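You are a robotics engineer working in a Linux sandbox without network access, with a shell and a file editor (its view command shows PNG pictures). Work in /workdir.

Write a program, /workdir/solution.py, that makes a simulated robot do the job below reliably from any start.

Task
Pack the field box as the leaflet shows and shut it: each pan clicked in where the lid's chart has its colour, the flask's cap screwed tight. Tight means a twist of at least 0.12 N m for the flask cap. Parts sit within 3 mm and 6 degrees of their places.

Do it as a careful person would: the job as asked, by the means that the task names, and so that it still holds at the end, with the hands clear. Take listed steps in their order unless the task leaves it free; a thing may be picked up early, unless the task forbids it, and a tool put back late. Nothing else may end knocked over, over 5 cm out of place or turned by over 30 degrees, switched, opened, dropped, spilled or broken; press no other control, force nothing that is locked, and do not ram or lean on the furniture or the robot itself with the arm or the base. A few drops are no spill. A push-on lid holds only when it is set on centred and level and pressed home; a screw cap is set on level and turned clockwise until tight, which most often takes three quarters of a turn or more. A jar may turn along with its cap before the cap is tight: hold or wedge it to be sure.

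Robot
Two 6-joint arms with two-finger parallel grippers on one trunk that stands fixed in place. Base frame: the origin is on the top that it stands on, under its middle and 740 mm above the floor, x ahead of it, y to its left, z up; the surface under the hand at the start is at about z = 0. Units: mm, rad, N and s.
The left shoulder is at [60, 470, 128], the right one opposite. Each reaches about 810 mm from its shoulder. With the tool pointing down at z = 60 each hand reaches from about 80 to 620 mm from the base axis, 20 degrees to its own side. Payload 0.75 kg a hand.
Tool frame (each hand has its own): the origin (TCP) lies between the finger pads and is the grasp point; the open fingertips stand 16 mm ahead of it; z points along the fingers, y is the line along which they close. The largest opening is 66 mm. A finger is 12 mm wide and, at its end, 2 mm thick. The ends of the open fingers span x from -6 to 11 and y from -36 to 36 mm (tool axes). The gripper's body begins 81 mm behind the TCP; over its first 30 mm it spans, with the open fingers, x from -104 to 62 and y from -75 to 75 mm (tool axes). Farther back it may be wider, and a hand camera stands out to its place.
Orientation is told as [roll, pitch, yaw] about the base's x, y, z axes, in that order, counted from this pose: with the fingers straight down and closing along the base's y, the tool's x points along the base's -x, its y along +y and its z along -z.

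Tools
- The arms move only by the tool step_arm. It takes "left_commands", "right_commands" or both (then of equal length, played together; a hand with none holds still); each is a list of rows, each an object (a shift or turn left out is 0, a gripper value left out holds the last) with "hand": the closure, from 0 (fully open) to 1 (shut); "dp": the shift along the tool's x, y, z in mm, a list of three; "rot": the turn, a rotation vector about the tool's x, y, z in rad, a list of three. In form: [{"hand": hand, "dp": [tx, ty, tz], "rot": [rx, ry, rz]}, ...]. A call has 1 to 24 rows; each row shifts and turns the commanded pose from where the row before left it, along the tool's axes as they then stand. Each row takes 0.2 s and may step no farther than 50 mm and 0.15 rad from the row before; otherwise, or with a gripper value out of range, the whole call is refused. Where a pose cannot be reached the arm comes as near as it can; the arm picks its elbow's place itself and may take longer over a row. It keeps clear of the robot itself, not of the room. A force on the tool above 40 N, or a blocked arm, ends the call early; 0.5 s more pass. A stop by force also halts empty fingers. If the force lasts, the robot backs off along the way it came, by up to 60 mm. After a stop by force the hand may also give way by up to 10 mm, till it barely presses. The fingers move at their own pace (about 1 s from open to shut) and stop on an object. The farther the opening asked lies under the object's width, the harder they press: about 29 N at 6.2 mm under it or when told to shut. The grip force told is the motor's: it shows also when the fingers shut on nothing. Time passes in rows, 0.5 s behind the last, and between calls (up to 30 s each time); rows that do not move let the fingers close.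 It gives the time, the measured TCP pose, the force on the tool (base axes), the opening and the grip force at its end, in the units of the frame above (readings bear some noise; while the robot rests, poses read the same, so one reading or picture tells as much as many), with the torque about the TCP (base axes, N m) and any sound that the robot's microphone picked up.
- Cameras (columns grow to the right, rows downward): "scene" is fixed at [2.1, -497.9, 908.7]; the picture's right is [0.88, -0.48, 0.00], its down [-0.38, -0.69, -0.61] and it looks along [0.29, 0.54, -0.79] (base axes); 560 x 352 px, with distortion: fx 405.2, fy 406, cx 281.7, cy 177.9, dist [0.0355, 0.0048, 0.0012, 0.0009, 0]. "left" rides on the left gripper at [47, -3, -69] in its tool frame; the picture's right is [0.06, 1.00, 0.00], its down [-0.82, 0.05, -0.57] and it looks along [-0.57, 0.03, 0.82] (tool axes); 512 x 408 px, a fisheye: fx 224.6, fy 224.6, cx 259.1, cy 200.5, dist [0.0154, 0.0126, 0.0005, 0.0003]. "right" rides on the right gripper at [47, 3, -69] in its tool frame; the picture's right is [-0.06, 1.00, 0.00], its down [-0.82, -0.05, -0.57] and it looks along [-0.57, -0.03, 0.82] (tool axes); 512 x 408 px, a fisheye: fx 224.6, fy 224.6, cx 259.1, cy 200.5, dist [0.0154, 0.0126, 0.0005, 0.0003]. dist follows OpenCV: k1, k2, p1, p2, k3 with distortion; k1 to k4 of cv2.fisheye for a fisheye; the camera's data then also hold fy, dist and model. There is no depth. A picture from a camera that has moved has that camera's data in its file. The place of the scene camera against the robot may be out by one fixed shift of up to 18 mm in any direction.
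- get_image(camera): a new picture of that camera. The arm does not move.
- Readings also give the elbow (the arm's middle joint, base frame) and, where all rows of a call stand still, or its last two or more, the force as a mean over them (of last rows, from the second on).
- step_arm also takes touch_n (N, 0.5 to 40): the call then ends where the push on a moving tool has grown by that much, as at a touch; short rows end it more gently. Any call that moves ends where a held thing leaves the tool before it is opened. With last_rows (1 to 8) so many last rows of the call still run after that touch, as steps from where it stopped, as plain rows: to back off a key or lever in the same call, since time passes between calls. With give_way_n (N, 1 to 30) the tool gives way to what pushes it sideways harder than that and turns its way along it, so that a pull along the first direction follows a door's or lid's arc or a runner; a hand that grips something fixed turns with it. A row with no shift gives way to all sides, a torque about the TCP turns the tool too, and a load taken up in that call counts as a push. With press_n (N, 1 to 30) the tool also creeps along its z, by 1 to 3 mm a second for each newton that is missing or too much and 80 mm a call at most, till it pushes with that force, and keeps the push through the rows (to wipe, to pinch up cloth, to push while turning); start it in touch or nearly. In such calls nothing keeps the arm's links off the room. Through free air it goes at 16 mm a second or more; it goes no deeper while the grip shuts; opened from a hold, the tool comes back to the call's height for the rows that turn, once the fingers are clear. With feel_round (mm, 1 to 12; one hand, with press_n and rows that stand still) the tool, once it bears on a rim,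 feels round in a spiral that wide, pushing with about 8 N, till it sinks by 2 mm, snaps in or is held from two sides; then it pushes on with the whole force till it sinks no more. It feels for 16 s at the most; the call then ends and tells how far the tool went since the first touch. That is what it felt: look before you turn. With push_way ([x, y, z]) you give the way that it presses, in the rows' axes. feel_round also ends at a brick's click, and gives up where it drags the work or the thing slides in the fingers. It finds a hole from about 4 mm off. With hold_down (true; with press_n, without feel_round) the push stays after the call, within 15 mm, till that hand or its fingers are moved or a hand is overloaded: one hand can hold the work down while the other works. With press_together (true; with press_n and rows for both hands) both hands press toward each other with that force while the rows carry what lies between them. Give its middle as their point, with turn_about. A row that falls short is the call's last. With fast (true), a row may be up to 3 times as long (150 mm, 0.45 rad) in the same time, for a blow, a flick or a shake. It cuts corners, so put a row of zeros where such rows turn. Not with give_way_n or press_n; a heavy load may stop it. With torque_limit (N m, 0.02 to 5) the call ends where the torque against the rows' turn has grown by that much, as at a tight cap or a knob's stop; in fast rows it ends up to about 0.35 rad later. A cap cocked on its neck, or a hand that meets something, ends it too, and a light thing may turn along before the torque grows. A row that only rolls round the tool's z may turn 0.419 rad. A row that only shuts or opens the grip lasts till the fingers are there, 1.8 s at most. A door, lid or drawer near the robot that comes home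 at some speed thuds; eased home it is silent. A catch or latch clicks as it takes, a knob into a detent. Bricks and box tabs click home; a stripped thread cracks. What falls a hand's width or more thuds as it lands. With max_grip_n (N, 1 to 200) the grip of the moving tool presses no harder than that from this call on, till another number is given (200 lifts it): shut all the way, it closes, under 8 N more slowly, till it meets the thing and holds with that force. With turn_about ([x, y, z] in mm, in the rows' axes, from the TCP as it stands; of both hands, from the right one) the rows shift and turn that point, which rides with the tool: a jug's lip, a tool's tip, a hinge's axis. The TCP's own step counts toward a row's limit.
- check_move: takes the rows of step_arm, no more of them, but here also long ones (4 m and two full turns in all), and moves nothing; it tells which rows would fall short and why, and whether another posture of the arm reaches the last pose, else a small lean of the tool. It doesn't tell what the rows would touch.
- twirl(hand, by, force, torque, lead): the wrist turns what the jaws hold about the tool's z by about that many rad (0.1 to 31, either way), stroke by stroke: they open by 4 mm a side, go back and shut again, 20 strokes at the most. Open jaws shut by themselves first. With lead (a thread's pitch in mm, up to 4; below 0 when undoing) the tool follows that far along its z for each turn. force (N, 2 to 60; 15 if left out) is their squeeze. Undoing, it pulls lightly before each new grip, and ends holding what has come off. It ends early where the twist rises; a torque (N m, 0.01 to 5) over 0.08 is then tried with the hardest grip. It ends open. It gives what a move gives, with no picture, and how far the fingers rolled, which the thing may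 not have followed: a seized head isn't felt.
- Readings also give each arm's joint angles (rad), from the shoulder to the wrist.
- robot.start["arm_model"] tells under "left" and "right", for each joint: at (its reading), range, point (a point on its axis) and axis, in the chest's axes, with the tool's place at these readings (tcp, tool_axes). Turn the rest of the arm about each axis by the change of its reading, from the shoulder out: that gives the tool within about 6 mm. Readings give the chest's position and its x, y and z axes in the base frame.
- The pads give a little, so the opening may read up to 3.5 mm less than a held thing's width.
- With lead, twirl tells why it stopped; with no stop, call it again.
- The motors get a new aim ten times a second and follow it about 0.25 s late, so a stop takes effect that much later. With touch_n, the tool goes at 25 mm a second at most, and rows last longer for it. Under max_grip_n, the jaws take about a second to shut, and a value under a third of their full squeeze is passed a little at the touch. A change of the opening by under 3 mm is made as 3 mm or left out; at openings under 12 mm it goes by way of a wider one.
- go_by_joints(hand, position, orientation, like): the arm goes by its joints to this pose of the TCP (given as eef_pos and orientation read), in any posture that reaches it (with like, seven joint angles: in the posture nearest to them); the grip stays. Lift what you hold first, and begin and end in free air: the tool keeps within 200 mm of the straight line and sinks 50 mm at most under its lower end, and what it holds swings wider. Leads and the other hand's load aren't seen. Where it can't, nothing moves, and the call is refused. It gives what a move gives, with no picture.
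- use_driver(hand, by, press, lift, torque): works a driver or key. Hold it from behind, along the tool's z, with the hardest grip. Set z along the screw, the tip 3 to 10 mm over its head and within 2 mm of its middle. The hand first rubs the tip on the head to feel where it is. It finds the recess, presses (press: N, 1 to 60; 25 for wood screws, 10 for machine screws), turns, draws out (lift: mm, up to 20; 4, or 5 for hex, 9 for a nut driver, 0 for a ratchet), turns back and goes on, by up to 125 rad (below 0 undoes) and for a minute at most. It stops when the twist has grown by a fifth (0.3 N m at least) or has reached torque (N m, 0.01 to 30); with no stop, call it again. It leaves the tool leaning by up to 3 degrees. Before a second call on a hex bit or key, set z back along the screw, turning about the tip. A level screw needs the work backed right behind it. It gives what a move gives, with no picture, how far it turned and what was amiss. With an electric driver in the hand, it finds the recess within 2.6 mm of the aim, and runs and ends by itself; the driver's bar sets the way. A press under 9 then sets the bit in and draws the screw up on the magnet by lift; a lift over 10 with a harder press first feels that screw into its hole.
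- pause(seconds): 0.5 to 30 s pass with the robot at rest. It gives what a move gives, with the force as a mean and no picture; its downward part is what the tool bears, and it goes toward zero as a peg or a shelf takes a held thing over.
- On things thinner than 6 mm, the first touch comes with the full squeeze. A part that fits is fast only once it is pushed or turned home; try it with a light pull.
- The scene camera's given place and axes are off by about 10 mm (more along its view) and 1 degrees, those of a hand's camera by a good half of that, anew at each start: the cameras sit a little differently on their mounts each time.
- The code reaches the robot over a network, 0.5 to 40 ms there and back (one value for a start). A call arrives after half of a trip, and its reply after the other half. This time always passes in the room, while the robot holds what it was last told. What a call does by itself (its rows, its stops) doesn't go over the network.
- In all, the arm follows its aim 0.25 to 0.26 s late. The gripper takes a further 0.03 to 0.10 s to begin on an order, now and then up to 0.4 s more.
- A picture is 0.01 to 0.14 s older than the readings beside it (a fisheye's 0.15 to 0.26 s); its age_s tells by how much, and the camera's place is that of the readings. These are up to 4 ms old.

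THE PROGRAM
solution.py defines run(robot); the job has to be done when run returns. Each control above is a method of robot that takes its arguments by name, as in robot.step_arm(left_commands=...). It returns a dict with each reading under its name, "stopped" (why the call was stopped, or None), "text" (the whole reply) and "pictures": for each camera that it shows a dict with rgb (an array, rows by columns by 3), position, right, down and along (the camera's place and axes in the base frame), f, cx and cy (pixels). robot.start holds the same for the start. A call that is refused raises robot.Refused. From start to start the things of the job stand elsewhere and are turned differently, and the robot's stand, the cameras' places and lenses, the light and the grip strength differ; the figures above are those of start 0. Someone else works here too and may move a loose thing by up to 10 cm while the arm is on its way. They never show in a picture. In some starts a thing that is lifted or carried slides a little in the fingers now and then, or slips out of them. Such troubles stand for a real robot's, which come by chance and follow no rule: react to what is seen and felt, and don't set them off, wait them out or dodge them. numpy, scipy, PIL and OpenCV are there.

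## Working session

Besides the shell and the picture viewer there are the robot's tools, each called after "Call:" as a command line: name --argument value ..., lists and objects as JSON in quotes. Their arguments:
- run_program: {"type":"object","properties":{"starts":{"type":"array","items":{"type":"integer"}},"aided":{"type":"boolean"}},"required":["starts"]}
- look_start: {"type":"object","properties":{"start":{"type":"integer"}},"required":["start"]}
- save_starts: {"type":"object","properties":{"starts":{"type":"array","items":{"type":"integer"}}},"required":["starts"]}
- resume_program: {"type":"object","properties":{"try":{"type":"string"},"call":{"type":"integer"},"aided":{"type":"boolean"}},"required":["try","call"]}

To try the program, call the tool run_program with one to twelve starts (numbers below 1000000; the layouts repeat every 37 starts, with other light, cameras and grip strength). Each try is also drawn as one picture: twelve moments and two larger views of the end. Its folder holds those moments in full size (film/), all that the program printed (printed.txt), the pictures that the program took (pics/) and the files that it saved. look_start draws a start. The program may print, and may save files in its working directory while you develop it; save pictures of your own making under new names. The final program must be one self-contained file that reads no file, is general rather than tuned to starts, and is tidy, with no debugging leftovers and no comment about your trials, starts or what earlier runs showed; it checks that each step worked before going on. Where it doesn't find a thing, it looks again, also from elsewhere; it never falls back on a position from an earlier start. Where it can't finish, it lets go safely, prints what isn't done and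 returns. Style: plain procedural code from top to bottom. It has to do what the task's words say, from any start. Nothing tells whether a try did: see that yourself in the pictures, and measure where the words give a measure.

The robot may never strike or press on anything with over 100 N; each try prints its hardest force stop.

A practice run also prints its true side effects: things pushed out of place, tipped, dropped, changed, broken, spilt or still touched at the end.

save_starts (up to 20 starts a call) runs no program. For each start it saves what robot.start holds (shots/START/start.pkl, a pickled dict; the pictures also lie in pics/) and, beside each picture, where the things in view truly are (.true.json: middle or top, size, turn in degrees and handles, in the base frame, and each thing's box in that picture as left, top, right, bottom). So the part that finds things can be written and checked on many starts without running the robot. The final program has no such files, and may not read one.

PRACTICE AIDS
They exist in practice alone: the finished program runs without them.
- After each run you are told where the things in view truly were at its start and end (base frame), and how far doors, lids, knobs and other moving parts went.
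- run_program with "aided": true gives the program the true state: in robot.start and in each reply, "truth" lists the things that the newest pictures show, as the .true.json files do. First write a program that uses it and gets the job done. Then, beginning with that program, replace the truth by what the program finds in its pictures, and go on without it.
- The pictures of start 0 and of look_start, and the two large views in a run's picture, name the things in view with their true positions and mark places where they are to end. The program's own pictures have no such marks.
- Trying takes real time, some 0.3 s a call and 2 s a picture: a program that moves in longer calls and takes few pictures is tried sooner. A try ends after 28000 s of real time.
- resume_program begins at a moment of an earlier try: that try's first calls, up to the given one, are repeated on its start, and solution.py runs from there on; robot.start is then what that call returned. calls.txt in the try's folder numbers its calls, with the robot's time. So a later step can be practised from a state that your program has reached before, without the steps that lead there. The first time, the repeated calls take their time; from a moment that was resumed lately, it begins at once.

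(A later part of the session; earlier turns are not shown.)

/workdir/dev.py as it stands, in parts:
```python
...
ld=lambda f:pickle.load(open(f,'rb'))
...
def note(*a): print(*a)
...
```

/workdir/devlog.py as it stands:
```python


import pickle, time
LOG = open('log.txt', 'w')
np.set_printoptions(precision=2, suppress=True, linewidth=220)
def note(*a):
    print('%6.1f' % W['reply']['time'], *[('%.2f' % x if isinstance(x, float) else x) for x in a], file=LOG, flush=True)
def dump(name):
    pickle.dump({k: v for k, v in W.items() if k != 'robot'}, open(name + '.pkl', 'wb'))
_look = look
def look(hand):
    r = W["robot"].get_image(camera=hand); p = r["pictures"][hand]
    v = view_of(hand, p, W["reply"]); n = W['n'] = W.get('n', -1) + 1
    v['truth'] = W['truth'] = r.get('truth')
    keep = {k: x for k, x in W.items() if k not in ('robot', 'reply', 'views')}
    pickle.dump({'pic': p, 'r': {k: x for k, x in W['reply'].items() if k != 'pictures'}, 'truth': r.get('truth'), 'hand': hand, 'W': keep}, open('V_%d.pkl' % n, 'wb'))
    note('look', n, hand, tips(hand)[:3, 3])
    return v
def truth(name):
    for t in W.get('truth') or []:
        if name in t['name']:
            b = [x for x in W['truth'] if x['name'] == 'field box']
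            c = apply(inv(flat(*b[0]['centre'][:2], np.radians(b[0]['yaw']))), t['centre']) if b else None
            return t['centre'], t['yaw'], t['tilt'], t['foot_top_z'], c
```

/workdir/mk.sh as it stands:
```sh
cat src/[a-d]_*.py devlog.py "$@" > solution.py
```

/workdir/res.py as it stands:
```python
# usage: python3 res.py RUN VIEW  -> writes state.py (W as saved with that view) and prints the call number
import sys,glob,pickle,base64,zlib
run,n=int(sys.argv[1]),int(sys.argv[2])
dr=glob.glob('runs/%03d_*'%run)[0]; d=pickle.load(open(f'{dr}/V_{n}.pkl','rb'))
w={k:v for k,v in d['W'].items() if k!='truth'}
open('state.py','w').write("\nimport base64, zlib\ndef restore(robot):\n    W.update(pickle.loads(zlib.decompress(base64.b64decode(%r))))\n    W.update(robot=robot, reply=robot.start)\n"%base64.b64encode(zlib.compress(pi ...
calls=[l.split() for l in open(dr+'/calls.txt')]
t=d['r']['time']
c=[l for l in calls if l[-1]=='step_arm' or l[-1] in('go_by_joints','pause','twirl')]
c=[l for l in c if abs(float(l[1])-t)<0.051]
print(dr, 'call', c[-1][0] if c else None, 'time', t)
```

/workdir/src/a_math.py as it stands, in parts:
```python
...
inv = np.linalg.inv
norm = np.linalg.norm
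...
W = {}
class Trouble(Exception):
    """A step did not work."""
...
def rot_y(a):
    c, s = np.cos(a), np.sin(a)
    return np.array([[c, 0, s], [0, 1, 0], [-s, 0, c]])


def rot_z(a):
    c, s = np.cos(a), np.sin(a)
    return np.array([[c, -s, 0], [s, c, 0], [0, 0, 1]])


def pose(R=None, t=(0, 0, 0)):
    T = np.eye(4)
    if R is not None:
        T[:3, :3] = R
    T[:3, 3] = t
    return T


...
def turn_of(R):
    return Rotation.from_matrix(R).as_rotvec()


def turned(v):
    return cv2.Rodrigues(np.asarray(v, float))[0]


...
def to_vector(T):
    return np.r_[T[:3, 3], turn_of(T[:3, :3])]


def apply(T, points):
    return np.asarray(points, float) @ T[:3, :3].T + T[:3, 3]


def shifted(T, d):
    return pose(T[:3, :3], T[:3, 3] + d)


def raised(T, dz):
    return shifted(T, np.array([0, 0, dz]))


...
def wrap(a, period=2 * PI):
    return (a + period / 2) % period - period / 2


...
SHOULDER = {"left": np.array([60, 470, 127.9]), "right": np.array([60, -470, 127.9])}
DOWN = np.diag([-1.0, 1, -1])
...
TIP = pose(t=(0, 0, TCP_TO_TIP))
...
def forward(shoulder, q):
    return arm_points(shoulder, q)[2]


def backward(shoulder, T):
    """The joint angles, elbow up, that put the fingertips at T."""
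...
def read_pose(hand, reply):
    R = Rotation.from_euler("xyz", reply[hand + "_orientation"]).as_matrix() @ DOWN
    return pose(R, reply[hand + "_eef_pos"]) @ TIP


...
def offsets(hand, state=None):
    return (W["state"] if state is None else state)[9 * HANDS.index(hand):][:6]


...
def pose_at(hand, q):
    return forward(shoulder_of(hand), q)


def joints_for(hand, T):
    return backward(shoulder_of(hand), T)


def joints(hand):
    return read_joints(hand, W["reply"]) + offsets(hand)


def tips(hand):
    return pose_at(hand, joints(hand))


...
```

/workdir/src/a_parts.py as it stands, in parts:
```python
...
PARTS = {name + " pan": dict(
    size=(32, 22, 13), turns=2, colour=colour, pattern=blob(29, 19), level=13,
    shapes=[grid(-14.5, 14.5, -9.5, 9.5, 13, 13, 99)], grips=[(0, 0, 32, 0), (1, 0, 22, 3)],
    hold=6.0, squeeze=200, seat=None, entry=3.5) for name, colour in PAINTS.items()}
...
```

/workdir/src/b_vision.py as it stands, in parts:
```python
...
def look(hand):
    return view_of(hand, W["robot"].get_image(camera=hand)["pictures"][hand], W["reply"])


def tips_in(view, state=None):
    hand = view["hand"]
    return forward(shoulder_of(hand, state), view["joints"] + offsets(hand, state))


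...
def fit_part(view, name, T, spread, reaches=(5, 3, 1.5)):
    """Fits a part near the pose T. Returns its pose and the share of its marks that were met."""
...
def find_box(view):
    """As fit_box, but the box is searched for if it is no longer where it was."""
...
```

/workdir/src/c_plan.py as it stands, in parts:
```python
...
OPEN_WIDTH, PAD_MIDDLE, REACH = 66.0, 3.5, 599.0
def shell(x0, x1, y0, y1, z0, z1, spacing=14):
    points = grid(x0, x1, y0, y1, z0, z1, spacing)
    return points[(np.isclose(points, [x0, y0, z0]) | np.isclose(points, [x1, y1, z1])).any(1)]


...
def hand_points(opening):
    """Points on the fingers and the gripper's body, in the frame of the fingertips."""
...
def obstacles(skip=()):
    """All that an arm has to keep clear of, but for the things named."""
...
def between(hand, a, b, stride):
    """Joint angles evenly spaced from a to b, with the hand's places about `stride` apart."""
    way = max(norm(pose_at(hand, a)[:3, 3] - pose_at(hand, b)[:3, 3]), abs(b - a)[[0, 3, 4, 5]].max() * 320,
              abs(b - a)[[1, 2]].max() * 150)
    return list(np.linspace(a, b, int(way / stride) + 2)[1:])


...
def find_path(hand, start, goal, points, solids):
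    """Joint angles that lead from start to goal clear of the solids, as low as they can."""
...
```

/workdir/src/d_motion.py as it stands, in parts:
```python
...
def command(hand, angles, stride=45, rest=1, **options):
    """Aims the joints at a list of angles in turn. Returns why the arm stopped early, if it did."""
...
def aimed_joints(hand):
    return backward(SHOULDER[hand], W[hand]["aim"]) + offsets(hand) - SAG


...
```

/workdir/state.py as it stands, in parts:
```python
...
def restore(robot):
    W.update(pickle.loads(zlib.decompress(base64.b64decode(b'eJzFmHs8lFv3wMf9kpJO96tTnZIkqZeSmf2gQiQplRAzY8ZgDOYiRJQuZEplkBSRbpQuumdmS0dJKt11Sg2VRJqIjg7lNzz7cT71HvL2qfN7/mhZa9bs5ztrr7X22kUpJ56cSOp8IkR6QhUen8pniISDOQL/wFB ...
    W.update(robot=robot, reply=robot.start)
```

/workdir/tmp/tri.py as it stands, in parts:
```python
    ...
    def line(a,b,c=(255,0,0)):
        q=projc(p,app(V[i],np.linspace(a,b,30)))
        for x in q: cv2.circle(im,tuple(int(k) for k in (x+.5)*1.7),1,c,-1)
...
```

Call:
run_program --starts '[34,2]'

```text
start 34: the program ran to its end; ended at 259 s after 139 calls; force stops 0; side effects: none; picture: runs/016_start34/film.png
truly, at the start (base frame, mm): field box middle [259.0, 21.0, 16.0], turned -88.0 degrees; white gouache tube middle [384.0, 227.0, 12.0], turned -87.0 degrees; water flask middle [370.0, -191.0, 18.0], turned -87.0 degrees; pocket sponge middle [379.0, -340.0, 15.0], turned -82.0 degrees; pink eraser middle [384.0, 282.0, 12.0], turned 0.0 degrees; pocket brush middle [204.0, -275.0, 18.0], turned -87.0 degrees; mixing insert middle [280.0, -271.0, 10.0], turned -87.0 degrees; lemon pan middle [118.0, 336.0, 7.0], turned -93.0 degrees; tangerine pan middle [300.0, 282.0, 11.0], turned -86.0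 degrees; vermilion pan middle [101.0, 271.0, 7.0], turned -106.0 degrees; opera pan middle [384.0, 338.0, 11.0], turned -96.0 degrees; mauve pan middle [300.0, 394.0, 11.0], turned -84.0 degrees; azure pan middle [300.0, 226.0, 11.0], turned -89.0 degrees; lagoon pan middle [216.0, 394.0, 11.0], turned -94.0 degrees; leaf green pan middle [300.0, 338.0, 11.0], turned -82.0 degrees; earth brown pan middle [384.0, 394.0, 11.0], turned -87.0 degrees
truly, at the end (base frame, mm): field box middle [259.0, 21.0, 16.0], turned -88.0 degrees; white gouache tube middle [384.0, 227.0, 12.0], turned -87.0 degrees; water flask middle [370.0, -191.0, 18.0], turned -87.0 degrees; pocket sponge middle [379.0, -340.0, 15.0], turned -82.0 degrees; pink eraser middle [384.0, 282.0, 12.0], turned 0.0 degrees; pocket brush middle [204.0, -275.0, 18.0], turned -87.0 degrees; mixing insert middle [280.0, -271.0, 10.0], turned -87.0 degrees; lemon pan middle [118.0, 336.0, 7.0], turned -93.0 degrees; tangerine pan middle [300.0, 282.0, 11.0], turned -86.0 degrees; vermilion pan middle [101.0, 271.0, 7.0], turned -106.0 degrees; opera pan middle [384.0, 338.0, 11.0], turned -96.0 degrees; mauve pan middle [300.0, 394.0, 11.0], turned -84.0 degrees; azure pan middle [300.0, 226.0, 11.0], turned -89.0 degrees; lagoon pan middle [216.0, 394.0, 11.0], turned -94.0 degrees; leaf green pan middle [300.0, 338.0, 11.0], turned -82.0 degrees; earth brown pan middle [384.0, 394.0, 11.0], turned -87.0 degrees

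start 2: the program ran to its end; ended at 260 s after 139 calls; force stops 0; side effects: none; picture: runs/016_start2/film.png
truly, at the start (base frame, mm): field box middle [310.0, 81.0, 16.0], turned -93.0 degrees; white gouache tube middle [434.0, 277.0, 12.0], turned -87.0 degrees; water flask middle [410.0, -139.0, 18.0], turned -84.0 degrees; pocket sponge middle [424.0, -288.0, 15.0], turned -79.0 degrees; pink eraser middle [434.0, 332.0, 12.0], turned 0.0 degrees; pocket brush middle [247.0, -230.0, 18.0], turned -84.0 degrees; mixing insert middle [322.0, -222.0, 10.0], turned -84.0 degrees; lemon pan middle [165.0, 390.0, 7.0], turned 3.0 degrees; tangerine pan middle [350.0, 332.0, 11.0], turned -86.0 degrees; vermilion pan middle [175.0, 303.0, 7.0], turned 5.0 degrees; opera pan middle [434.0, 388.0, 11.0], turned -96.0 degrees; mauve pan middle [350.0, 444.0, 11.0], turned -84.0 degrees; azure pan middle [350.0, 276.0, 11.0], turned -89.0 degrees; lagoon pan middle [266.0, 444.0, 11.0], turned -94.0 degrees; leaf green pan middle [350.0, 388.0, 11.0], turned -82.0 degrees; earth brown pan middle [434.0, 444.0, 11.0], turned -87.0 degrees
truly, at the end (base frame, mm): field box middle [310.0, 81.0, 16.0], turned -93.0 degrees; white gouache tube middle [434.0, 277.0, 12.0], turned -87.0 degrees; water flask middle [410.0, -139.0, 18.0], turned -84.0 degrees; pocket sponge middle [424.0, -288.0, 15.0], turned -79.0 degrees; pink eraser middle [434.0, 332.0, 12.0], turned 0.0 degrees; pocket brush middle [247.0, -230.0, 18.0], turned -84.0 degrees; mixing insert middle [322.0, -222.0, 10.0], turned -84.0 degrees; lemon pan middle [165.0, 390.0, 7.0], turned 3.0 degrees; tangerine pan middle [350.0, 332.0, 11.0], turned -86.0 degrees;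 vermilion pan middle [175.0, 303.0, 7.0], turned 5.0 degrees; opera pan middle [434.0, 388.0, 11.0], turned -96.0 degrees; mauve pan middle [350.0, 444.0, 11.0], turned -84.0 degrees; azure pan middle [350.0, 276.0, 11.0], turned -89.0 degrees; lagoon pan middle [266.0, 444.0, 11.0], turned -94.0 degrees; leaf green pan middle [350.0, 388.0, 11.0], turned -82.0 degrees; earth brown pan middle [434.0, 444.0, 11.0], turned -87.0 degrees
```

```bash
cd /workdir; cat > tmp/t22.py <<'EOF'
exec(open('dev.py').read())
def jac(q,h='left'):
    T=forward(SHOULDER[h],q)@inv(TIP); J=[]
    for d in np.eye(6)*1e-6:
        U=forward(SHOULDER[h],q+d)@inv(TIP); J.append(np.r_[(U[:3,3]-T[:3,3])/1000,turn_of(U[:3,:3]@T[:3,:3].T)]/1e-6)
    return np.array(J).T
np.set_printoptions(precision=1,suppress=True,linewidth=220)
for s in (34,2):
    D=ld(f'runs/016_start{s}/D.pkl')
    for half in (D[:len(D)//2],D[len(D)//2:]):
        X=[];Y=[]
        for a,b in zip(half,half[1:]):
            tau=jac(b['q']).T@np.r_[b['F'] if b['F'] is not None else b['f'],b['M']]
            if b['F'] is not None: X.append(b['aim']-b['q']); Y.append(tau)
            if s==34 and len(X)<24: print('%-6s'%b['tag'],'daim',(b['aim']-a['aim'])*1e3,'dq',(b['q']-a['q'])*1e3,'lag',(b['aim']-b['q'])*1e3,'tau',tau*10)
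        X=np.array(X);Y=np.array(Y)
        for j in range(6):
            p=np.polyfit(X[:,j],Y[:,j],1); print(s,j,'kp %.1f centre %.1f resid %.3f (=%.1f mrad)'%(p[0],-p[1]/p[0]*1e3,np.std(Y[:,j]-np.polyval(p,X[:,j])),1e3*np.std(Y[:,j]-np.polyval(p,X[:,j]))/abs(p[0])),'lag range',np.percentile(X[:,j],[3,50,97])*1e3)
EOF
python3 tmp/t22.py
```

```text
n0     daim [ 1.7  6.6  2.6 -9.1  6.3  2.7] dq [ -1.9   4.5   1.7  -0.7   2.  -10.5] lag [ -3.3   5.5   7.4 -15.3  -0.6   1.2] tau [ 1.5 -4.7 -4.6  0.7 -1.6  0.1]
pause  daim [0. 0. 0. 0. 0. 0.] dq [ 0.1 -0.2  2.  -0.8 -1.   0.8] lag [ -3.4   5.6   5.4 -14.5   0.3   0.4] tau [ 0.6 -4.4 -4.5  0.2 -1.4  0.1]
pause  daim [0. 0. 0. 0. 0. 0.] dq [-1.4  1.4  5.  -4.4 -1.2 -2.2] lag [ -2.    4.2   0.4 -10.1   1.5   2.6] tau [ 0.3 -4.2 -4.5  0.3 -0.3  0.1]
n1     daim [-3.   3.3  2.4  3.9 -1.1  2.7] dq [-0.6  5.   1.4 -1.  -0.3  2.8] lag [-4.4  2.5  1.5 -5.2  0.7  2.6] tau [-0.1  0.9  4.6 -0.1  1.1  0.1]
n3     daim [-3.4 -3.3 -4.9  5.2 -0.8 -2.8] dq [-2.5  0.1 -1.1  2.1  2.  -1.7] lag [-5.4 -0.8 -2.3 -2.1 -2.   1.4] tau [-0.5  1.1  2.4 -0.2  2.3  0.2]
n6     daim [-3.  -3.4  0.  -1.9  8.2  5.5] dq [-7.1 -0.4  1.   2.2  0.1  1.8] lag [-1.2 -3.8 -3.2 -6.3  6.   5.2] tau [ 0.9  0.7 -1.   0.1 -1.5 -0.1]
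pause  daim [0. 0. 0. 0. 0. 0.] dq [ 0.  -0.1 -0.2  0.   0.3 -0.1] lag [-1.2 -3.7 -3.  -6.3  5.6  5.3] tau [ 1.6  1.2 -0.6 -0.  -1.4 -0.5]
n0     daim [-12.  -15.8  -1.4  -2.6  -1.   -0.3] dq [-12.4  -4.1  -2.5   2.    4.6  -3.3] lag [ -0.8 -15.4  -2.  -10.9   0.    8.2] tau [ 2.4  2.7 -3.   0.7 -4.8 -0.1]
n1     daim [14.5 -6.4 -2.8 15.2  2.2  2.4] dq [12.8 -8.4  0.1  6.1  0.4 13.4] lag [  0.9 -13.4  -4.9  -1.8   1.8  -2.8] tau [ 1.2  8.   3.9  0.6 -1.9 -0.2]
n3     daim [ -1.5  -9.4   2.1  -1.4 -11.4  -6.1] dq [ 1.  -5.8 -0.9  5.4 -3.4 -7.5] lag [ -1.7 -17.   -1.8  -8.5  -6.2  -1.4] tau [ 0.1  4.3 -0.1  0.  -1.2  0.2]
pause  daim [0. 0. 0. 0. 0. 0.] dq [-0.3 -2.1  0.4  0.1 -2.  -0.6] lag [ -1.4 -15.   -2.2  -8.7  -4.2  -0.8] tau [ 0.5  6.1  2.3  0.  -0.8 -0.1]
n6     daim [ 1.  -1.9 -0.4 -1.2 -0.2 -3.9] dq [-2.  -1.6 -0.4 -0.3 -2.7 -4.1] lag [  1.5 -15.3  -2.3  -9.5  -1.7  -0.6] tau [-0.3  4.  -3.1  0.1 -2.6  0.3]
n0     daim [ 4.1 13.2  3.  -7.4  4.7 -3.1] dq [ 1.9 -0.2  0.4 -5.3 -1.8 -7.3] lag [  3.7  -1.9   0.4 -11.5   4.7   3.6] tau [-0.8 -2.5 -5.3 -0.6 -2.2  0.2]
n1     daim [  4.7  -5.2   7.2  -0.3 -10.1  -1.3] dq [ 0.6 -0.3  0.3  0.2 -0.2 -1.5] lag [  7.9  -6.8   7.2 -12.   -5.2   3.8] tau [-2.5 -2.7 -4.7 -1.2 -1.8  0.4]
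pause  daim [0. 0. 0. 0. 0. 0.] dq [ 0.3 -0.4  1.1 -0.1 -0.7  0.5] lag [  7.6  -6.4   6.1 -11.9  -4.5   3.4] tau [-0.4 -1.6 -5.  -0.3 -2.5  0.2]
n3     daim [-0.4  6.6 -9.4 -7.8  2.  -2. ] dq [ 3.3  0.1 -0.6 -9.5 -1.4 -1. ] lag [  3.9   0.1  -2.7 -10.3  -1.1   2.4] tau [-0.6  2.   4.4  0.8  1.4  0.4]
n6     daim [  0.6   9.2 -12.9   3.3   8.8  -0.6] dq [ 1.7  0.1 -3.1 -0.3  0.1 -0.5] lag [  2.8   9.1 -12.5  -6.7   7.6   2.3] tau [-1.8  1.6 11.3  0.3  5.1  0.2]
n0     daim [-4.7  7.3  4.9  7.1 -3.9 -7.6] dq [ 0.4 10.9 -2.9  6.5  2.5 -0.7] lag [-2.3  5.5 -4.7 -6.1  1.2 -4.5] tau [ 4.3  1.8  7.2  2.5  3.7 -0.2]
pause  daim [0. 0. 0. 0. 0. 0.] dq [ 0.6  0.9 -0.6 -0.1 -0.2  0.7] lag [-2.9  4.7 -4.1 -6.   1.3 -5.2] tau [ 0.2 -0.2  7.  -0.   4.3 -0.3]
pause  daim [0. 0. 0. 0. 0. 0.] dq [-0.3  0.6 -0.7  0.7 -0.8 -0.7] lag [-2.6  4.  -3.4 -6.7  2.2 -4.5] tau [ 0.6  0.1  5.8  0.   3.6 -0.4]
n1     daim [ -0.3  -3.7   8.1   0.8 -12.2  -4.3] dq [ -2.2   0.7  -0.5   4.9  -7.8 -11.7] lag [ -0.6  -0.5   5.2 -10.9  -2.2   2.8] tau [-0.7 -4.5 -8.7 -1.3 -1.8  0.1]
n3     daim [ 4.7  6.  -4.8 -0.8  4.8  6.5] dq [ 0.2  1.1  1.  -0.2 -2.   0.6] lag [  3.9   4.4  -0.6 -11.4   4.7   8.8] tau [ 1.1 -3.6 -5.6 -0.5 -0.7 -0.5]
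n6     daim [  3.8   1.4   0.5  -2.4   8.1 -11.1] dq [ 2.5  1.7  0.1 -4.1 12.1 -0.9] lag [ 5.2  4.1 -0.3 -9.8  0.7 -1.4] tau [-1.1 -2.   2.3 -0.7  1.4 -0.1]
pause  daim [0. 0. 0. 0. 0. 0.] dq [ 0.3 -0.   0.4 -0.1 -0.3  0.3] lag [ 4.9  4.2 -0.7 -9.7  1.  -1.7] tau [-0.6 -0.9  3.8 -0.4  1.6 -0.2]
n0     daim [ -2.1  -0.7 -10.3   2.2  -5.5   9.8] dq [-0.4  1.2 -7.9  3.  -0.1 -0.9] lag [  3.3   2.3  -3.  -10.6  -4.3   9. ] tau [ 1.3  0.7  9.3  0.7  4.7 -0.4]
n1     daim [-1.6  4.6 13.   2.1 -5.9 -6.4] dq [ -0.9   0.3  10.    1.9 -13.6  -0.6] lag [  2.6   6.6  -0.1 -10.3   3.3   3.2] tau [ 1.5 -3.1 -5.1  1.1 -0.4  0.1]
n3     daim [ 8.1 -2.6 -4.9  0.   0.   9.1] dq [ 6.6  2.9 -0.6 -0.8  1.6  9.2] lag [ 4.1  1.1 -4.4 -9.5  1.8  3.1] tau [-2.3  1.5  9.4  0.1  3.7  0.2]
pause  daim [0. 0. 0. 0. 0. 0.] dq [ 1.2 -0.1  0.  -2.1 -0.9  2.2] lag [ 3.   1.2 -4.4 -7.4  2.6  0.9] tau [-1.9  0.4  7.9  0.5  3.5  0.1]
n6     daim [-2.1 -1.1 -4.1  2.3 -5.9  6.1] dq [-1.6  0.5 -2.   7.5 -4.4 -0.7] lag [  2.5  -0.3  -6.5 -12.5   1.2   7.7] tau [ 0.8  3.   6.9  0.4  3.6 -0.2]
n0     daim [  5.8 -13.2 -17.3   2.9  20.4  -5.1] dq [ -0.   -1.2 -13.1   3.1  13.9  -9.2] lag [  8.3 -12.3 -10.7 -12.7   7.6  11.8] tau [-1.1  9.6  7.1 -0.1 -0.8  0. ]
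n1     daim [-9.3  6.4 -0.8 -5.6 -4.   5.1] dq [ -0.9  -0.1  -0.8 -11.1   0.4  10.3] lag [ -0.1  -5.9 -10.8  -7.3   3.3   6.6] tau [2.  6.1 7.  2.1 1.1 0.1]
pause  daim [0. 0. 0. 0. 0. 0.] dq [-0.  -0.9 -1.2 -0.8 -0.4  2. ] lag [-0.  -5.  -9.6 -6.5  3.7  4.6] tau [-0.4  5.7  7.   1.   1.4  0.6]
n3     daim [-3.2  2.6  4.6 -6.8 -3.  -4.8] dq [-3.9 -0.3  0.3  0.1 -3.7 -1. ] lag [  0.7  -2.1  -5.2 -13.5   4.5   0.8] tau [ 1.4 -0.2 -5.4  0.9 -2.1  0.4]
n6     daim [-0.5 -9.1 -3.6 10.7 -0.5  1.5] dq [ 0.3 -1.   0.  -0.6 -1.7  0.4] lag [ -0.1 -10.1  -8.9  -2.2   5.7   2. ] tau [ 0.3  6.3  5.9  0.1  0.9 -0.4]
n0     daim [ 2.1 -1.7  4.   1.3  1.9 -5.4] dq [-1.1  1.3 -2.  10.3  1.9 -4.3] lag [  3.2 -13.1  -2.9 -11.2   5.7   0.8] tau [ 0.6  3.5 -3.6  0.  -4.3  0.1]
pause  daim [0. 0. 0. 0. 0. 0.] dq [-0.4 -0.9 -0.1  0.8  0.1 -0.9] lag [  3.6 -12.2  -2.8 -12.    5.6   1.8] tau [ 0.5  4.3 -2.3 -0.2 -3.9  0.2]
34 0 kp -16.1 centre 0.6 resid 0.086 (=5.4 mrad) lag range [-3.2  1.6  5.9]
34 1 kp -25.9 centre 1.8 resid 0.252 (=9.8 mrad) lag range [-15.2  -0.5   5.4]
34 2 kp -103.3 centre -0.7 resid 0.384 (=3.7 mrad) lag range [-11.1  -2.2   5.9]
34 3 kp -2.2 centre -7.7 resid 0.047 (=21.1 mrad) lag range [-13.2  -9.2  -2.2]
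34 4 kp 3.0 centre -12.3 resid 0.305 (=101.5 mrad) lag range [-6.   0.9  7.1]
34 5 kp -0.4 centre 5.3 resid 0.028 (=67.8 mrad) lag range [-4.8  1.9  8.8]
n0     daim [-7.  -1.8 -7.   7.   1.   4.7] dq [ -2.    4.1 -11.5   2.3   5.4  -0.3] lag [-1.5 -5.8 -5.7 -5.8 -1.6  6.6] tau [ 2.8  7.1 16.3  1.  13.4  0.1]
pause  daim [0. 0. 0. 0. 0. 0.] dq [-1.3 -0.3 -0.4  3.7 -1.3  1.7] lag [-0.2 -5.5 -5.3 -9.5 -0.3  4.8] tau [ 0.4  8.7 16.  -0.3 12.3 -0.2]
pause  daim [0. 0. 0. 0. 0. 0.] dq [-0.1  3.3 -6.8  0.   3.5 -0. ] lag [-0.1 -8.8  1.5 -9.5 -3.8  4.9] tau [ 0.5  5.2 11.6 -0.4  9.7 -0.1]
n1     daim [ 2.1  2.5 -4.9  3.3 12.3 -2.8] dq [-0.3 -1.8  2.1  0.6  3.2  3.9] lag [ 2.2 -4.5 -5.5 -6.9  5.3 -1.8] tau [-1.6 -1.3  2.  -0.8  2.3  0.2]
n3     daim [-2.  -1.4 -1.5 -7.  -1.7 -2.1] dq [-0.1  1.8 -9.3  0.1  7.6 -2. ] lag [  0.4  -7.7   2.4 -13.9  -4.   -1.9] tau [ 0.1 10.6 18.   0.4 12.8  0.2]
n6     daim [ 8.6  0.1  5.3  6.  -4.4  8.7] dq [ 5.1 -0.4  0.7 -1.6 -1.8  6.6] lag [ 3.9 -7.1  7.  -6.3 -6.6  0.1] tau [ 0.4  7.7 16.2  0.6 13.4 -0.4]
pause  daim [0. 0. 0. 0. 0. 0.] dq [ 0.1  0.9 -1.5  0.   0.6  0.1] lag [ 3.8 -8.   8.5 -6.3 -7.2  0. ] tau [ 0.1  5.2 13.   0.5 11.1 -0.5]
n0     daim [ -3.5  -6.3  -1.3  -2.7 -11.2  -1.9] dq [-0.4 -1.6  2.6  1.5 -5.1 -1.9] lag [  0.7 -12.7   4.6 -10.5 -13.4   0.1] tau [-1.8  6.2 11.5 -1.  10.1 -0.2]
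n1     daim [-8.  12.5  1.2 -5.8 -5.5 -3.6] dq [ -9.6   6.8   2.9   0.  -13.9  -0.7] lag [  2.3  -7.    3.  -16.4  -5.   -2.8] tau [ 2.5  7.7 18.7  1.4 15.4 -0. ]
n3     daim [ 0.8 -9.5 -5.7 -1.5 -1.7  5.1] dq [ 0.1  0.2  0.8 -4.5 -9.6  3.9] lag [  3.  -16.7  -3.5 -13.3   2.9  -1.7] tau [  2.5  -4.7 -12.6   1.3 -10.2  -0.5]
pause  daim [0. 0. 0. 0. 0. 0.] dq [ 0.1 -0.5  0.9 -0.  -0.4  0.1] lag [  2.9 -16.2  -4.4 -13.3   3.3  -1.8] tau [ -0.1  -5.4 -14.3   0.1 -12.    0.1]
n6     daim [ 7.5  0.9  6.6 -9.2  6.7 -1.8] dq [ 3.1 -0.1 -2.9 -8.1 13.5 -1.2] lag [  7.3 -15.2   5.  -14.4  -3.5  -2.4] tau [-0.6  7.8 13.2  0.3  9.2 -0.1]
n0     daim [  2.7  13.4 -16.8   3.8  -6.8   2.3] dq [  2.7  11.9 -27.4   0.8   2.1   1.2] lag [  7.3 -13.7  15.6 -11.4 -12.3  -1.3] tau [-1.9 10.7 19.9 -0.8 15.7  0.1]
n1     daim [-6.8 -6.   6.4  5.5  2.8 -6.5] dq [-0.4 -1.3  2.   6.8 -1.3 -4.4] lag [  0.8 -18.4  20.  -12.8  -8.2  -3.3] tau [ 5.5 -6.7 -2.9  1.3  0.3 -0. ]
pause  daim [0. 0. 0. 0. 0. 0.] dq [-0.4  0.4 -0.3  0.7  0.7 -0.2] lag [  1.3 -18.8  20.3 -13.5  -8.9  -3.1] tau [ 0.5 -2.4 -3.7  0.7 -2.8 -0.1]
n3     daim [ -1.7   6.2   3.5 -11.7   7.6   2.1] dq [ -1.7   1.8   8.1 -10.5   2.7  -1.9] lag [  1.4 -14.4  15.7 -14.7  -4.    0.9] tau [-0.  -6.1 -9.5  0.6 -7.2  0.2]
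n6     daim [ 5.8 -4.8  9.5 -5.   4.2 -3.8] dq [ 0.7 -0.3 17.4 -4.6 -0.2  1.3] lag [  6.5 -18.9   7.8 -15.1   0.4  -4.2] tau [  0.8  -6.4 -13.2   0.7 -10.8  -0.4]
n0     daim [ 3.7  6.9 -4.9  3.1 -0.4  7.1] dq [ 3.5 -1.6  2.2 -0.  -0.5  2.5] lag [  6.6 -10.3   0.7 -12.    0.5   0.4] tau [ 0.1 12.4 15.8  0.5  9.2 -0.1]
pause  daim [0. 0. 0. 0. 0. 0.] dq [ 0.1  1.7 -7.1 -0.   5.4  0.1] lag [  6.5 -12.    7.7 -12.   -4.9   0.3] tau [-0.8  8.4 15.7  0.  11.6 -0.3]
pause  daim [0. 0. 0. 0. 0. 0.] dq [ 0.2  1.6 -3.5 -0.   1.9  0.2] lag [  6.3 -13.6  11.2 -12.   -6.8   0.1] tau [-1.   6.1 12.1  0.5  9.7  0.1]
n1     daim [  3.1 -12.3   5.6   8.   14.3 -11.6] dq [ 1.6 -1.2 11.5  5.6  8.1 -9.8] lag [  7.8 -24.7   5.3  -9.5  -0.6  -1.6] tau [-1.2  8.1  0.6 -1.1 -5.4  0.1]
n3     daim [ -3.8  10.6 -10.   -7.2   0.2   6.9] dq [ -0.1  -0.7 -15.5  -4.3   9.1   3.6] lag [  4.2 -13.4  10.8 -12.4  -9.5   1.7] tau [ 0.1  6.2 14.1  0.5 11.2 -0.1]
n6     daim [-3.7  2.1  3.8 13.3 -3.5  5.4] dq [-0.4  0.4  0.7  7.4 -1.1  6.7] lag [  1.  -11.7  13.8  -6.6 -11.9   0.4] tau [ 1.7  8.6 16.9  0.4 13.4 -0.1]
pause  daim [0. 0. 0. 0. 0. 0.] dq [-0.2  1.1 -1.9  0.   0.8 -0.2] lag [  1.2 -12.8  15.7  -6.6 -12.7   0.6] tau [ 1.2  5.7 14.1  0.2 11.9 -0.1]
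n0     daim [-4.1 -4.1  1.3  8.   1.3 -6.1] dq [-2.7  2.7 -3.6  8.8  2.4 -1.1] lag [ -0.2 -19.6  20.6  -7.5 -13.9  -4.4] tau [  0.   -8.7 -11.7  -0.3  -7.    0.2]
n1     daim [  4.6   4.4   0.9  -3.4  -4.4 -10.6] dq [ -1.   -0.7   2.3   2.9  -4.2 -11.3] lag [  5.5 -14.5  19.2 -13.8 -14.1  -3.8] tau [-0.3  5.  17.2  0.3 15.7 -0. ]
n3     daim [  1.2  -0.8  -5.3   4.3 -11.8  -1.6] dq [  0.7  -0.8   2.2   3.2 -12.6  -1.5] lag [  6.  -14.5  11.7 -12.7 -13.3  -3.9] tau [-1.5  2.4  5.4 -1.1  5.4  0. ]
pause  daim [0. 0. 0. 0. 0. 0.] dq [ 0.2  1.2 -2.2  0.   0.9  0.3] lag [  5.8 -15.7  13.9 -12.7 -14.2  -4.1] tau [-0.7  1.   3.7 -0.9  4.3  0. ]
n6     daim [ -2.3  13.4 -10.1   2.2   6.8   4.3] dq [ 0.   4.8 -3.2 -0.7 -2.3 -0.2] lag [ 3.5 -7.1  7.  -9.8 -5.   0.4] tau [-0.4 -0.1  6.4 -0.1  8.3  0.1]
n0     daim [  6.4 -13.2 -13.5   3.2  -9.5  -0.8] dq [ 3.2 -0.8 -9.5  2.7 -7.3  0.1] lag [  6.7 -19.5   2.9  -9.3  -7.3  -0.5] tau [-2.9  4.8  3.5 -1.4  1.6  0.2]
n1     daim [-6.7  5.9 14.3 -7.9  7.1  2.1] dq [-0.7  0.4  4.8 -2.5  6.8  2.5] lag [  0.7 -14.   12.5 -14.6  -7.   -0.9] tau [ -1.5  -8.  -11.9   0.2  -7.8  -0.2]
pause  daim [0. 0. 0. 0. 0. 0.] dq [-0.2 -0.9  2.7 -0.  -1.7 -0.2] lag [  0.9 -13.1   9.8 -14.6  -5.2  -0.7] tau [ 0.1 -6.6 -9.6  0.4 -6.   0.1]
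n3     daim [-0.1 -3.3  2.9  3.   1.5 -1.2] dq [ 0.9  0.8  2.4 -1.6  1.   0.4] lag [ -0.1 -17.1  10.4 -10.   -4.7  -2.3] tau [ -1.1  -6.7 -11.4   0.3  -7.9  -0.1]
n6     daim [ 5.6 -8.   6.3  1.1  9.4 -1.9] dq [-0.7  1.1 -7.5  1.2 20.6 -4.1] lag [  6.2 -26.2  24.1 -10.1 -16.   -0.1] tau [ 0.5  8.3 12.4 -0.2  8.1  0.1]
n0     daim [ 8.2 -0.1  1.2 -6.8  1.3  1.8] dq [ 7.3 -1.1  4.  -3.7 -2.3  1.2] lag [  7.1 -25.2  21.3 -13.2 -12.5   0.5] tau [ -0.7  -8.  -14.7   0.2 -11.   -0.1]
pause  daim [0. 0. 0. 0. 0. 0.] dq [ 0.4  0.2  0.1 -0.8  0.5  0.2] lag [  6.7 -25.3  21.2 -12.5 -12.9   0.4] tau [ -0.7  -6.9 -13.4   0.3 -10.2  -0.1]
34 0 kp -15.6 centre 4.8 resid 0.086 (=5.5 mrad) lag range [-0.1  4.3  8.3]
34 1 kp 8.2 centre -39.0 resid 0.577 (=70.1 mrad) lag range [-30.1 -14.   -5.9]
34 2 kp -2.1 centre 150.5 resid 1.040 (=500.7 mrad) lag range [-6.4  7.8 21.3]
34 3 kp -5.0 centre -10.1 resid 0.050 (=10.0 mrad) lag range [-16.8 -12.   -6.4]
34 4 kp -57.0 centre -2.4 resid 0.759 (=13.3 mrad) lag range [-16.6  -5.    2.5]
34 5 kp 1.1 centre 3.6 resid 0.020 (=17.9 mrad) lag range [-5.8  0.1  5.5]
2 0 kp -12.7 centre 1.2 resid 0.075 (=5.9 mrad) lag range [-4.1  0.7  4.9]
2 1 kp -39.3 centre 0.9 resid 0.207 (=5.3 mrad) lag range [-10.8   0.7   6.1]
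2 2 kp -85.4 centre 0.3 resid 0.521 (=6.1 mrad) lag range [-7.3 -2.1  6.2]
2 3 kp -4.5 centre -6.7 resid 0.054 (=12.2 mrad) lag range [-11.   -6.1   0.1]
2 4 kp -19.6 centre 4.7 resid 0.307 (=15.7 mrad) lag range [-6.2  0.8 10.3]
2 5 kp -1.6 centre -1.2 resid 0.022 (=13.6 mrad) lag range [-4.4  3.2  8.5]
2 0 kp -7.0 centre 4.0 resid 0.070 (=9.9 mrad) lag range [-2.   3.7  7. ]
2 1 kp 1.0 centre -160.3 resid 0.528 (=504.0 mrad) lag range [-25.5 -10.1  -1.5]
2 2 kp 0.1 centre -2415.4 resid 0.942 (=8862.8 mrad) lag range [-10.8  10.   22. ]
2 3 kp -4.4 centre -10.0 resid 0.035 (=8.0 mrad) lag range [-14.1 -10.   -4.8]
2 4 kp -37.7 centre -2.4 resid 0.737 (=19.5 mrad) lag range [-16.7  -7.    6. ]
2 5 kp -2.5 centre -3.5 resid 0.020 (=7.9 mrad) lag range [-5.4 -0.1  4. ]
```

```bash
cd /workdir; cat > exp4.py <<'EOF'

def down_at(x, y, z, yaw=0.0):
    return pose(rot_z(yaw) @ DOWN, (x, y, z))
PB = np.array([3.5, 8, 6.5, 3, 3, 1.5]) * 1e-3
def cmdB(h, aim, **o):
    q0 = joints(h); command(h, [aim], **o); q = joints(h); lag = aimed_joints(h) - q; dq = q - q0
    c = W['c']; c = np.where(abs(dq) > .002, c + W['gain'] * (lag - np.sign(dq) * PB - c), np.clip(c, lag - PB - .002, lag + PB + .002)); W['c'] = c
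def stepB(h, goal, wrist):
    q = joints(h); change = wrap(joints_for(h, goal) - q)
    if wrist:
        scales = np.array([.2, .2, 1.0, 0.015, 0.015, 0.01])
        def miss(c):
            T = pose_at(h, q + c); return np.r_[T[:3, 3] - goal[:3, 3], turn_of(T[:3, :3] @ goal[:3, :3].T)] / scales
        slopes = np.stack([(miss(d) - miss(0)) / 1e-5 for d in np.eye(6) * 1e-5], 1)
        for use in ([3, 4, 5], [0, 3, 4, 5], [1, 3, 4, 5], [0, 1, 3, 4, 5], [0, 1, 2, 3, 4, 5]):
            change = np.zeros(6); change[use] = np.linalg.lstsq(slopes[:, use], -miss(0), rcond=None)[0]
            if abs(miss(change)).max() < 0.8: break
    way = np.sign(change) * np.clip(abs(change) / .001, 0, 1)
    cmdB(h, q + change + W['c'] + way * PB, rest=1)
def stepA(h, goal, _):
    T = tips(h); a = pose_at(h, aimed_joints(h))
    a = pose(turned(0.6 * turn_of(goal[:3, :3] @ T[:3, :3].T)) @ a[:3, :3], a[:3, 3] + goal[:3, 3] - T[:3, 3])
    command(h, [joints_for(h, a)], rest=1)
def run(robot):
    W.update(robot=robot, reply=robot.start, state=np.zeros(21), lid=None, boxed={}, loose={}, trays=[])
    h = 'left'; W[h] = {'aim': read_pose(h, robot.start), 'held': None}
    rng = np.random.default_rng(1); D = {}
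    for P in (down_at(300, 250, 90, 1.57) @ pose(rot_y(0.17)), down_at(200, 20, 90, 1.5), down_at(400, 330, 70, 3.0)):
        command(h, between(h, joints(h), joints_for(h, raised(P, 20)), 40), rest=3)
        W['c'] = np.zeros(6); W['gain'] = 1; cmdB(h, joints_for(h, P), rest=2); W['gain'] = .5
        for i in range(6):
            for name, f, w in (('A', stepA, 0), ('B', stepB, 0), ('C', stepB, 1)):
                goal = shifted(P, rng.normal(size=3) * [5, 5, 0])
                cmdB(h, joints_for(h, shifted(goal, rng.normal(size=3) * [2, 2, 0] + [0, 0, 30])) + W['c'], rest=0)
                cmdB(h, joints_for(h, shifted(goal, rng.normal(size=3) * [2, 2, 0] + [0, 0, 15])) + W['c'], rest=1)
                E = []
                for z in (5, 4.5, 4, 3.5, 3, 2.5, 0):
                    f(h, raised(goal, z), w); T = tips(h); E.append(np.r_[T[:3, 3] - goal[:3, 3] - [0, 0, z], turn_of(T[:3, :3] @ goal[:3, :3].T) * 57.3])
                D.setdefault(name, []).append(E)
    for name, E in D.items():
        E = np.array(E).reshape(3, -1, 7, 6)
        for e in E: note(name, 'lat', np.sqrt((e[..., :2] ** 2).sum(-1).mean(0)), 'z', e[..., 2].mean(0), e[..., 2].std(0), 'rot', np.sqrt((e[:, 2:, 3:] ** 2).mean((0, 1))))
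    pickle.dump(D, open('D.pkl', 'wb'))
EOF
sh mk.sh exp4.py
```

```text
(no output)
```

Call:
run_program --starts '[34]'

```text
start 34: the program ran to its end; ended at 456 s after 494 calls; force stops 0; side effects: none; picture: runs/017_start34/film.png
truly, at the start (base frame, mm): field box middle [259.0, 21.0, 16.0], turned -88.0 degrees; white gouache tube middle [384.0, 227.0, 12.0], turned -87.0 degrees; water flask middle [370.0, -191.0, 18.0], turned -87.0 degrees; pocket sponge middle [379.0, -340.0, 15.0], turned -82.0 degrees; pink eraser middle [384.0, 282.0, 12.0], turned 0.0 degrees; pocket brush middle [204.0, -275.0, 18.0], turned -87.0 degrees; mixing insert middle [280.0, -271.0, 10.0], turned -87.0 degrees; lemon pan middle [118.0, 336.0, 7.0], turned -93.0 degrees; tangerine pan middle [300.0, 282.0, 11.0], turned -86.0 degrees; vermilion pan middle [101.0, 271.0, 7.0], turned -106.0 degrees; opera pan middle [384.0, 338.0, 11.0], turned -96.0 degrees; mauve pan middle [300.0, 394.0, 11.0], turned -84.0 degrees; azure pan middle [300.0, 226.0, 11.0], turned -89.0 degrees; lagoon pan middle [216.0, 394.0, 11.0], turned -94.0 degrees; leaf green pan middle [300.0, 338.0, 11.0], turned -82.0 degrees; earth brown pan middle [384.0, 394.0, 11.0], turned -87.0 degrees
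truly, at the end (base frame, mm): field box middle [259.0, 21.0, 16.0], turned -88.0 degrees; white gouache tube middle [384.0, 227.0, 12.0], turned -87.0 degrees; water flask middle [370.0, -191.0, 18.0], turned -87.0 degrees; pocket sponge middle [379.0, -340.0, 15.0], turned -82.0 degrees; pink eraser middle [384.0, 282.0, 12.0], turned 0.0 degrees; pocket brush middle [204.0, -275.0, 18.0], turned -87.0 degrees; mixing insert middle [280.0, -271.0, 10.0], turned -87.0 degrees; lemon pan middle [118.0, 336.0, 7.0], turned -93.0 degrees; tangerine pan middle [300.0, 282.0, 11.0], turned -86.0 degrees; vermilion pan middle [101.0, 271.0, 7.0], turned -106.0 degrees; opera pan middle [384.0, 338.0, 11.0], turned -96.0 degrees; mauve pan middle [300.0, 394.0, 11.0], turned -84.0 degrees; azure pan middle [300.0, 226.0, 11.0], turned -89.0 degrees; lagoon pan middle [216.0, 394.0, 11.0], turned -94.0 degrees; leaf green pan middle [300.0, 338.0, 11.0], turned -82.0 degrees; earth brown pan middle [384.0, 394.0, 11.0], turned -87.0 degrees
```

```bash
cd /workdir; cat runs/017*/log.txt | cut -c1-400
```

```text
 455.6 A lat [1.11 0.72 0.77 1.2  1.   0.8  1.82] z [ 1.16 -0.61 -1.24 -1.02 -0.54  0.33  1.98] [1.12 0.64 0.26 0.46 0.66 0.55 0.66] rot [0.17 0.18 0.24]
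 455.6 A lat [1.11 1.25 1.26 1.32 0.61 0.89 1.27] z [ 2.47  0.52 -0.57 -1.07  0.7   1.08  2.55] [1.95 0.75 1.42 1.85 1.1  1.2  1.43] rot [0.25 0.2  0.09]
 455.6 A lat [0.9  0.47 0.65 1.04 1.06 0.97 1.14] z [ 3.07  0.6  -1.2  -0.97 -0.98 -0.47  1.58] [1.75 0.81 0.63 0.73 0.92 0.92 0.39] rot [0.12 0.21 0.17]
 455.6 B lat [0.4  0.4  0.44 1.04 0.94 0.76 0.71] z [ 0.4  -0.32  0.01  0.32  0.28 -0.22  0.07] [0.58 0.44 0.32 0.55 0.25 0.71 0.58] rot [0.11 0.15 0.13]
 455.6 B lat [0.77 1.04 0.99 0.68 0.82 0.65 1.17] z [ 1.73  1.08  0.33 -0.27  0.12  0.25 -0.2 ] [1.6  0.57 1.16 0.34 0.43 0.81 1.31] rot [0.14 0.11 0.1 ]
 455.6 B lat [1.02 0.67 1.09 0.83 1.01 0.47 0.62] z [ 0.63  0.1  -0.22  0.02 -0.13  0.28  0.6 ] [0.75 0.71 0.86 0.76 0.98 0.86 0.43] rot [0.12 0.15 0.12]
 455.6 C lat [0.67 0.72 0.3  1.04 0.55 0.63 0.73] z [ 0.14  0.03  0.7   0.46 -0.03  0.32  0.7 ] [0.48 0.25 0.29 0.6  0.59 0.54 0.33] rot [0.32 0.34 0.17]
 455.6 C lat [1.28 0.62 0.97 0.52 0.77 0.72 0.51] z [1.12 0.32 0.3  0.35 0.53 0.6  1.03] [1.38 1.49 0.26 0.61 0.52 0.66 1.29] rot [0.45 0.31 0.1 ]
 455.6 C lat [1.11 0.47 0.38 0.68 0.58 0.74 0.87] z [ 1.18 -0.02  0.43  0.22  0.3   0.38  0.85] [0.64 0.62 0.56 0.43 0.38 0.48 1.07] rot [0.24 0.26 0.1 ]
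```

```bash
cd /workdir; cat > src/d_motion.py <<'EOF'


# ------------------------------------------------------------------ moving

# How far each soft joint trails its command, and how far it yields to a torque of 1 N m.
PLAY = np.array([3.5, 8, 6.5, 3, 3, 1.5]) * 1e-3
YIELD = 0.4 / np.array([43, 265, 227, 10, 37, 10])
HOVER = 35.0


def opening_of(hand):
    return W["reply"][hand + "_width"]


def force_on(hand):
    return np.array(W["reply"].get(hand + "_mean force") or W["reply"][hand + "_wrist_force"])


def step(hand, rows, **options):
    """Plays rows on one hand, notes the sounds, and returns why the call stopped early, if it did."""
    W["reply"] = W["robot"].step_arm(**{hand + "_commands": rows}, **options)
    heard = [line for line in W["reply"]["text"].splitlines() if line.startswith("heard")]
    W["sounds"] += heard
    if heard or W["reply"]["stopped"]: note("step", heard, W["reply"]["stopped"])  #dev
    return W["reply"]["stopped"]


def aimed_joints(hand):
    return backward(SHOULDER[hand], W[hand]["aim"]) + offsets(hand)


def command(hand, angles, stride=45, rest=1, **options):
    """Aims the joints at a list of angles in turn. Returns why the arm stopped early, if it did."""
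    rows, aim = [], W[hand]["aim"]
    for q in angles:
        here, aim = aim, forward(SHOULDER[hand], q - offsets(hand))
        move = to_vector(TIP @ inv(here) @ aim @ inv(TIP))
        count = int(max(norm(move[:3]) / stride, norm(move[3:]) / 0.145)) + 1
        rows += [{"dp": (turned(move[3:] * i / count).T @ move[:3] / count).tolist(),
                  "rot": (move[3:] / count).tolist()} for i in range(count)]
    rows += [{"dp": [0, 0, 0]}] * rest
    for first in range(0, len(rows), 24):
        stopped = step(hand, rows[first:first + 24], **options)
        if stopped:
            W[hand]["aim"] = read_pose(hand, W["reply"])
            return stopped
    W[hand]["aim"] = aim
    return None


def move_through(hand, angles, learn=0.5, **options):
    """Takes the joints through a list of angles, with the lead that their sag and friction need.

    In free air the sag is learnt anew from where the joints come to rest.
    """
    sag, start = W[hand]["sag"], joints(hand)
    ways = np.clip(wrap(np.diff([start, *angles], axis=0)) / 0.001, -1, 1)
    stopped = command(hand, np.array(angles) + sag + ways * PLAY, **options)
    if learn and not stopped:
        lag = wrap(aimed_joints(hand) - joints(hand))
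        went = wrap(joints(hand) - [start, *angles][-2])
        W[hand]["sag"] = np.where(abs(went) > 0.002, sag + learn * (lag - np.sign(went) * PLAY - sag),
                                  np.clip(sag, lag - PLAY - 0.002, lag + PLAY + 0.002))
    return stopped


def move_to(hand, goal, **options):
    """Takes the fingertips straight to a pose nearby."""
    here = tips(hand)
    shift, turn = goal[:3, 3] - here[:3, 3], turn_of(goal[:3, :3] @ here[:3, :3].T)
    shares = np.linspace(0, 1, int(max(norm(shift) / 25, norm(turn) / 0.14)) + 2)[1:]
    return move_through(hand, [joints_for(hand, pose(turned(s * turn) @ here[:3, :3], here[:3, 3] + s * shift))
                               for s in shares], **options)


def miss_of(T, goal, point):
    return np.r_[apply(T, point) - apply(goal, point), turn_of(T[:3, :3] @ goal[:3, :3].T)]


def slopes_at(hand, point):
    """How a point of the hand shifts, and the hand turns, with each joint."""
    q = joints(hand)
    return np.stack([miss_of(pose_at(hand, q + d), tips(hand), point) / 1e-5 for d in np.eye(6) * 1e-5], 1)


def nudge(hand, goal, point=(0, 0, 0), **options):
    """A small step that brings a point of the hand to its place at the goal pose.

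    It is made with the joints that have least play, as long as the hand hardly tilts by that.
    """
    scales = np.array([0.2, 0.2, 0.8, 0.015, 0.015, 0.008])
    miss, slopes = miss_of(tips(hand), goal, point) / scales, slopes_at(hand, point) / scales[:, None]
    for used in ([3, 4, 5], [0, 3, 4, 5], [1, 3, 4, 5], [0, 1, 3, 4, 5]):
        change = np.zeros(6)
        change[used] = np.linalg.lstsq(slopes[:, used], -miss, rcond=None)[0]
        if abs(miss + slopes @ change).max() < 0.8 and abs(change).max() < 0.03:
            return move_through(hand, [joints(hand) + change], **options)
    return move_to(hand, goal, **options)


def settle(hand, goal, tolerance, point=(0, 0, 0), tries=6):
    """Nudges the hand until the point is within a sideways tolerance of its goal."""
    for attempt in range(tries + 1):
        miss = miss_of(tips(hand), goal, point)
        note("  settle", miss * [1, 1, 1, 57.3, 57.3, 57.3], W[hand]["sag"] * 1e3)  #dev
        if norm(miss[:2]) < tolerance and abs(miss[2]) < max(1, tolerance) and norm(miss[3:]) < 0.012 + 0.01 * tolerance:
            return True
        if attempt == tries or nudge(hand, goal, point):
            return False


def bear(hand, force, point=(0, 0, 0), torque=(0, 0, 0), **options):
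    """Moves the aim so that a point of the hand, which rests on something, pushes on it that much more."""
    torques = slopes_at(hand, point).T @ np.r_[np.array(force) / 1000, torque]
    return command(hand, [aimed_joints(hand) + YIELD * torques], **{"stride": 4, "rest": 2, **options})


def carried_points(hand):
    points, held = hand_points(opening_of(hand)), W[hand]["held"]
    if held:
        x, y, z = np.array(PARTS[held[0]]["size"]) / [2, 2, 1]
        points = np.vstack([points, apply(held[1], shell(-x, x, -y, y, 0, z, 11))])
    return points


def travel(hand, goal, skip=()):
    """Takes the fingertips to a pose through free air."""
    path = find_path(hand, joints(hand), joints_for(hand, goal), carried_points(hand), obstacles(skip))
    stopped = move_through(hand, path, learn=0.9, rest=2)
    if stopped:
        raise Trouble("the %s arm was stopped on its way: %s" % (hand, stopped))


def set_fingers(hand, opening, **options):
    step(hand, [{"hand": float(np.clip(1 - opening / OPEN_WIDTH, 0, 1))}], **options)
EOF
python3 res.py 14 38
cat > exp2.py <<'EOF'

DEG = [1, 1, 1, 57.3, 57.3, 57.3]
def run(robot):
    restore(robot); h = 'left'; W['sounds'] = []; W[h]['sag'] = np.array([0, -.005, -.002, -.008, 0, .002])
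    name = 'azure pan'; seat = W['seats'][name]
    def see():
        v = look(h); T, share = fit_part(v, name, tips_in(v) @ W[h]['held'][1], [1, 3, 1.5, .03, .02, .03], (3, 2, 1))
        H = inv(tips_in(v)) @ T; W[h]['held'] = (name, H); S = find_box(v)
        return tips_in(v) @ inv(S) @ seat, H
    P, H = see()
    for dx, dy in [(0, 0)] + [(a, 0) for a in (1, -1, 1.7, -1.7, 2.5, -2.5)] + [(0, a) for a in (1, -1, 1.7, -1.7, 2.5, -2.5, 3.3, -3.3)]:
        goal = P @ pose(t=(dx, dy, 0)) @ inv(H)
        settle(h, raised(goal, 6.5), 0.5, H[:3, 3])
        off = lambda: to_vector(inv(P) @ tips(h) @ H) * DEG
        note('TRY', dx, dy, off())
        for z in (3.5, 2):
            nudge(h, raised(goal, z), H[:3, 3], learn=0, rest=2); note('   z', z, off(), force_on(h))
        for f in (4, 4):
            bear(h, [0, 0, -f], H[:3, 3]); note('   f', f, off(), force_on(h))
        P, H = see(); note('   seen', off())
        move_to(h, raised(tips(h), 6), learn=0)
EOF
sh mk.sh state.py exp2.py
```

```text
runs/014_start34 call 233 time 290.9
```

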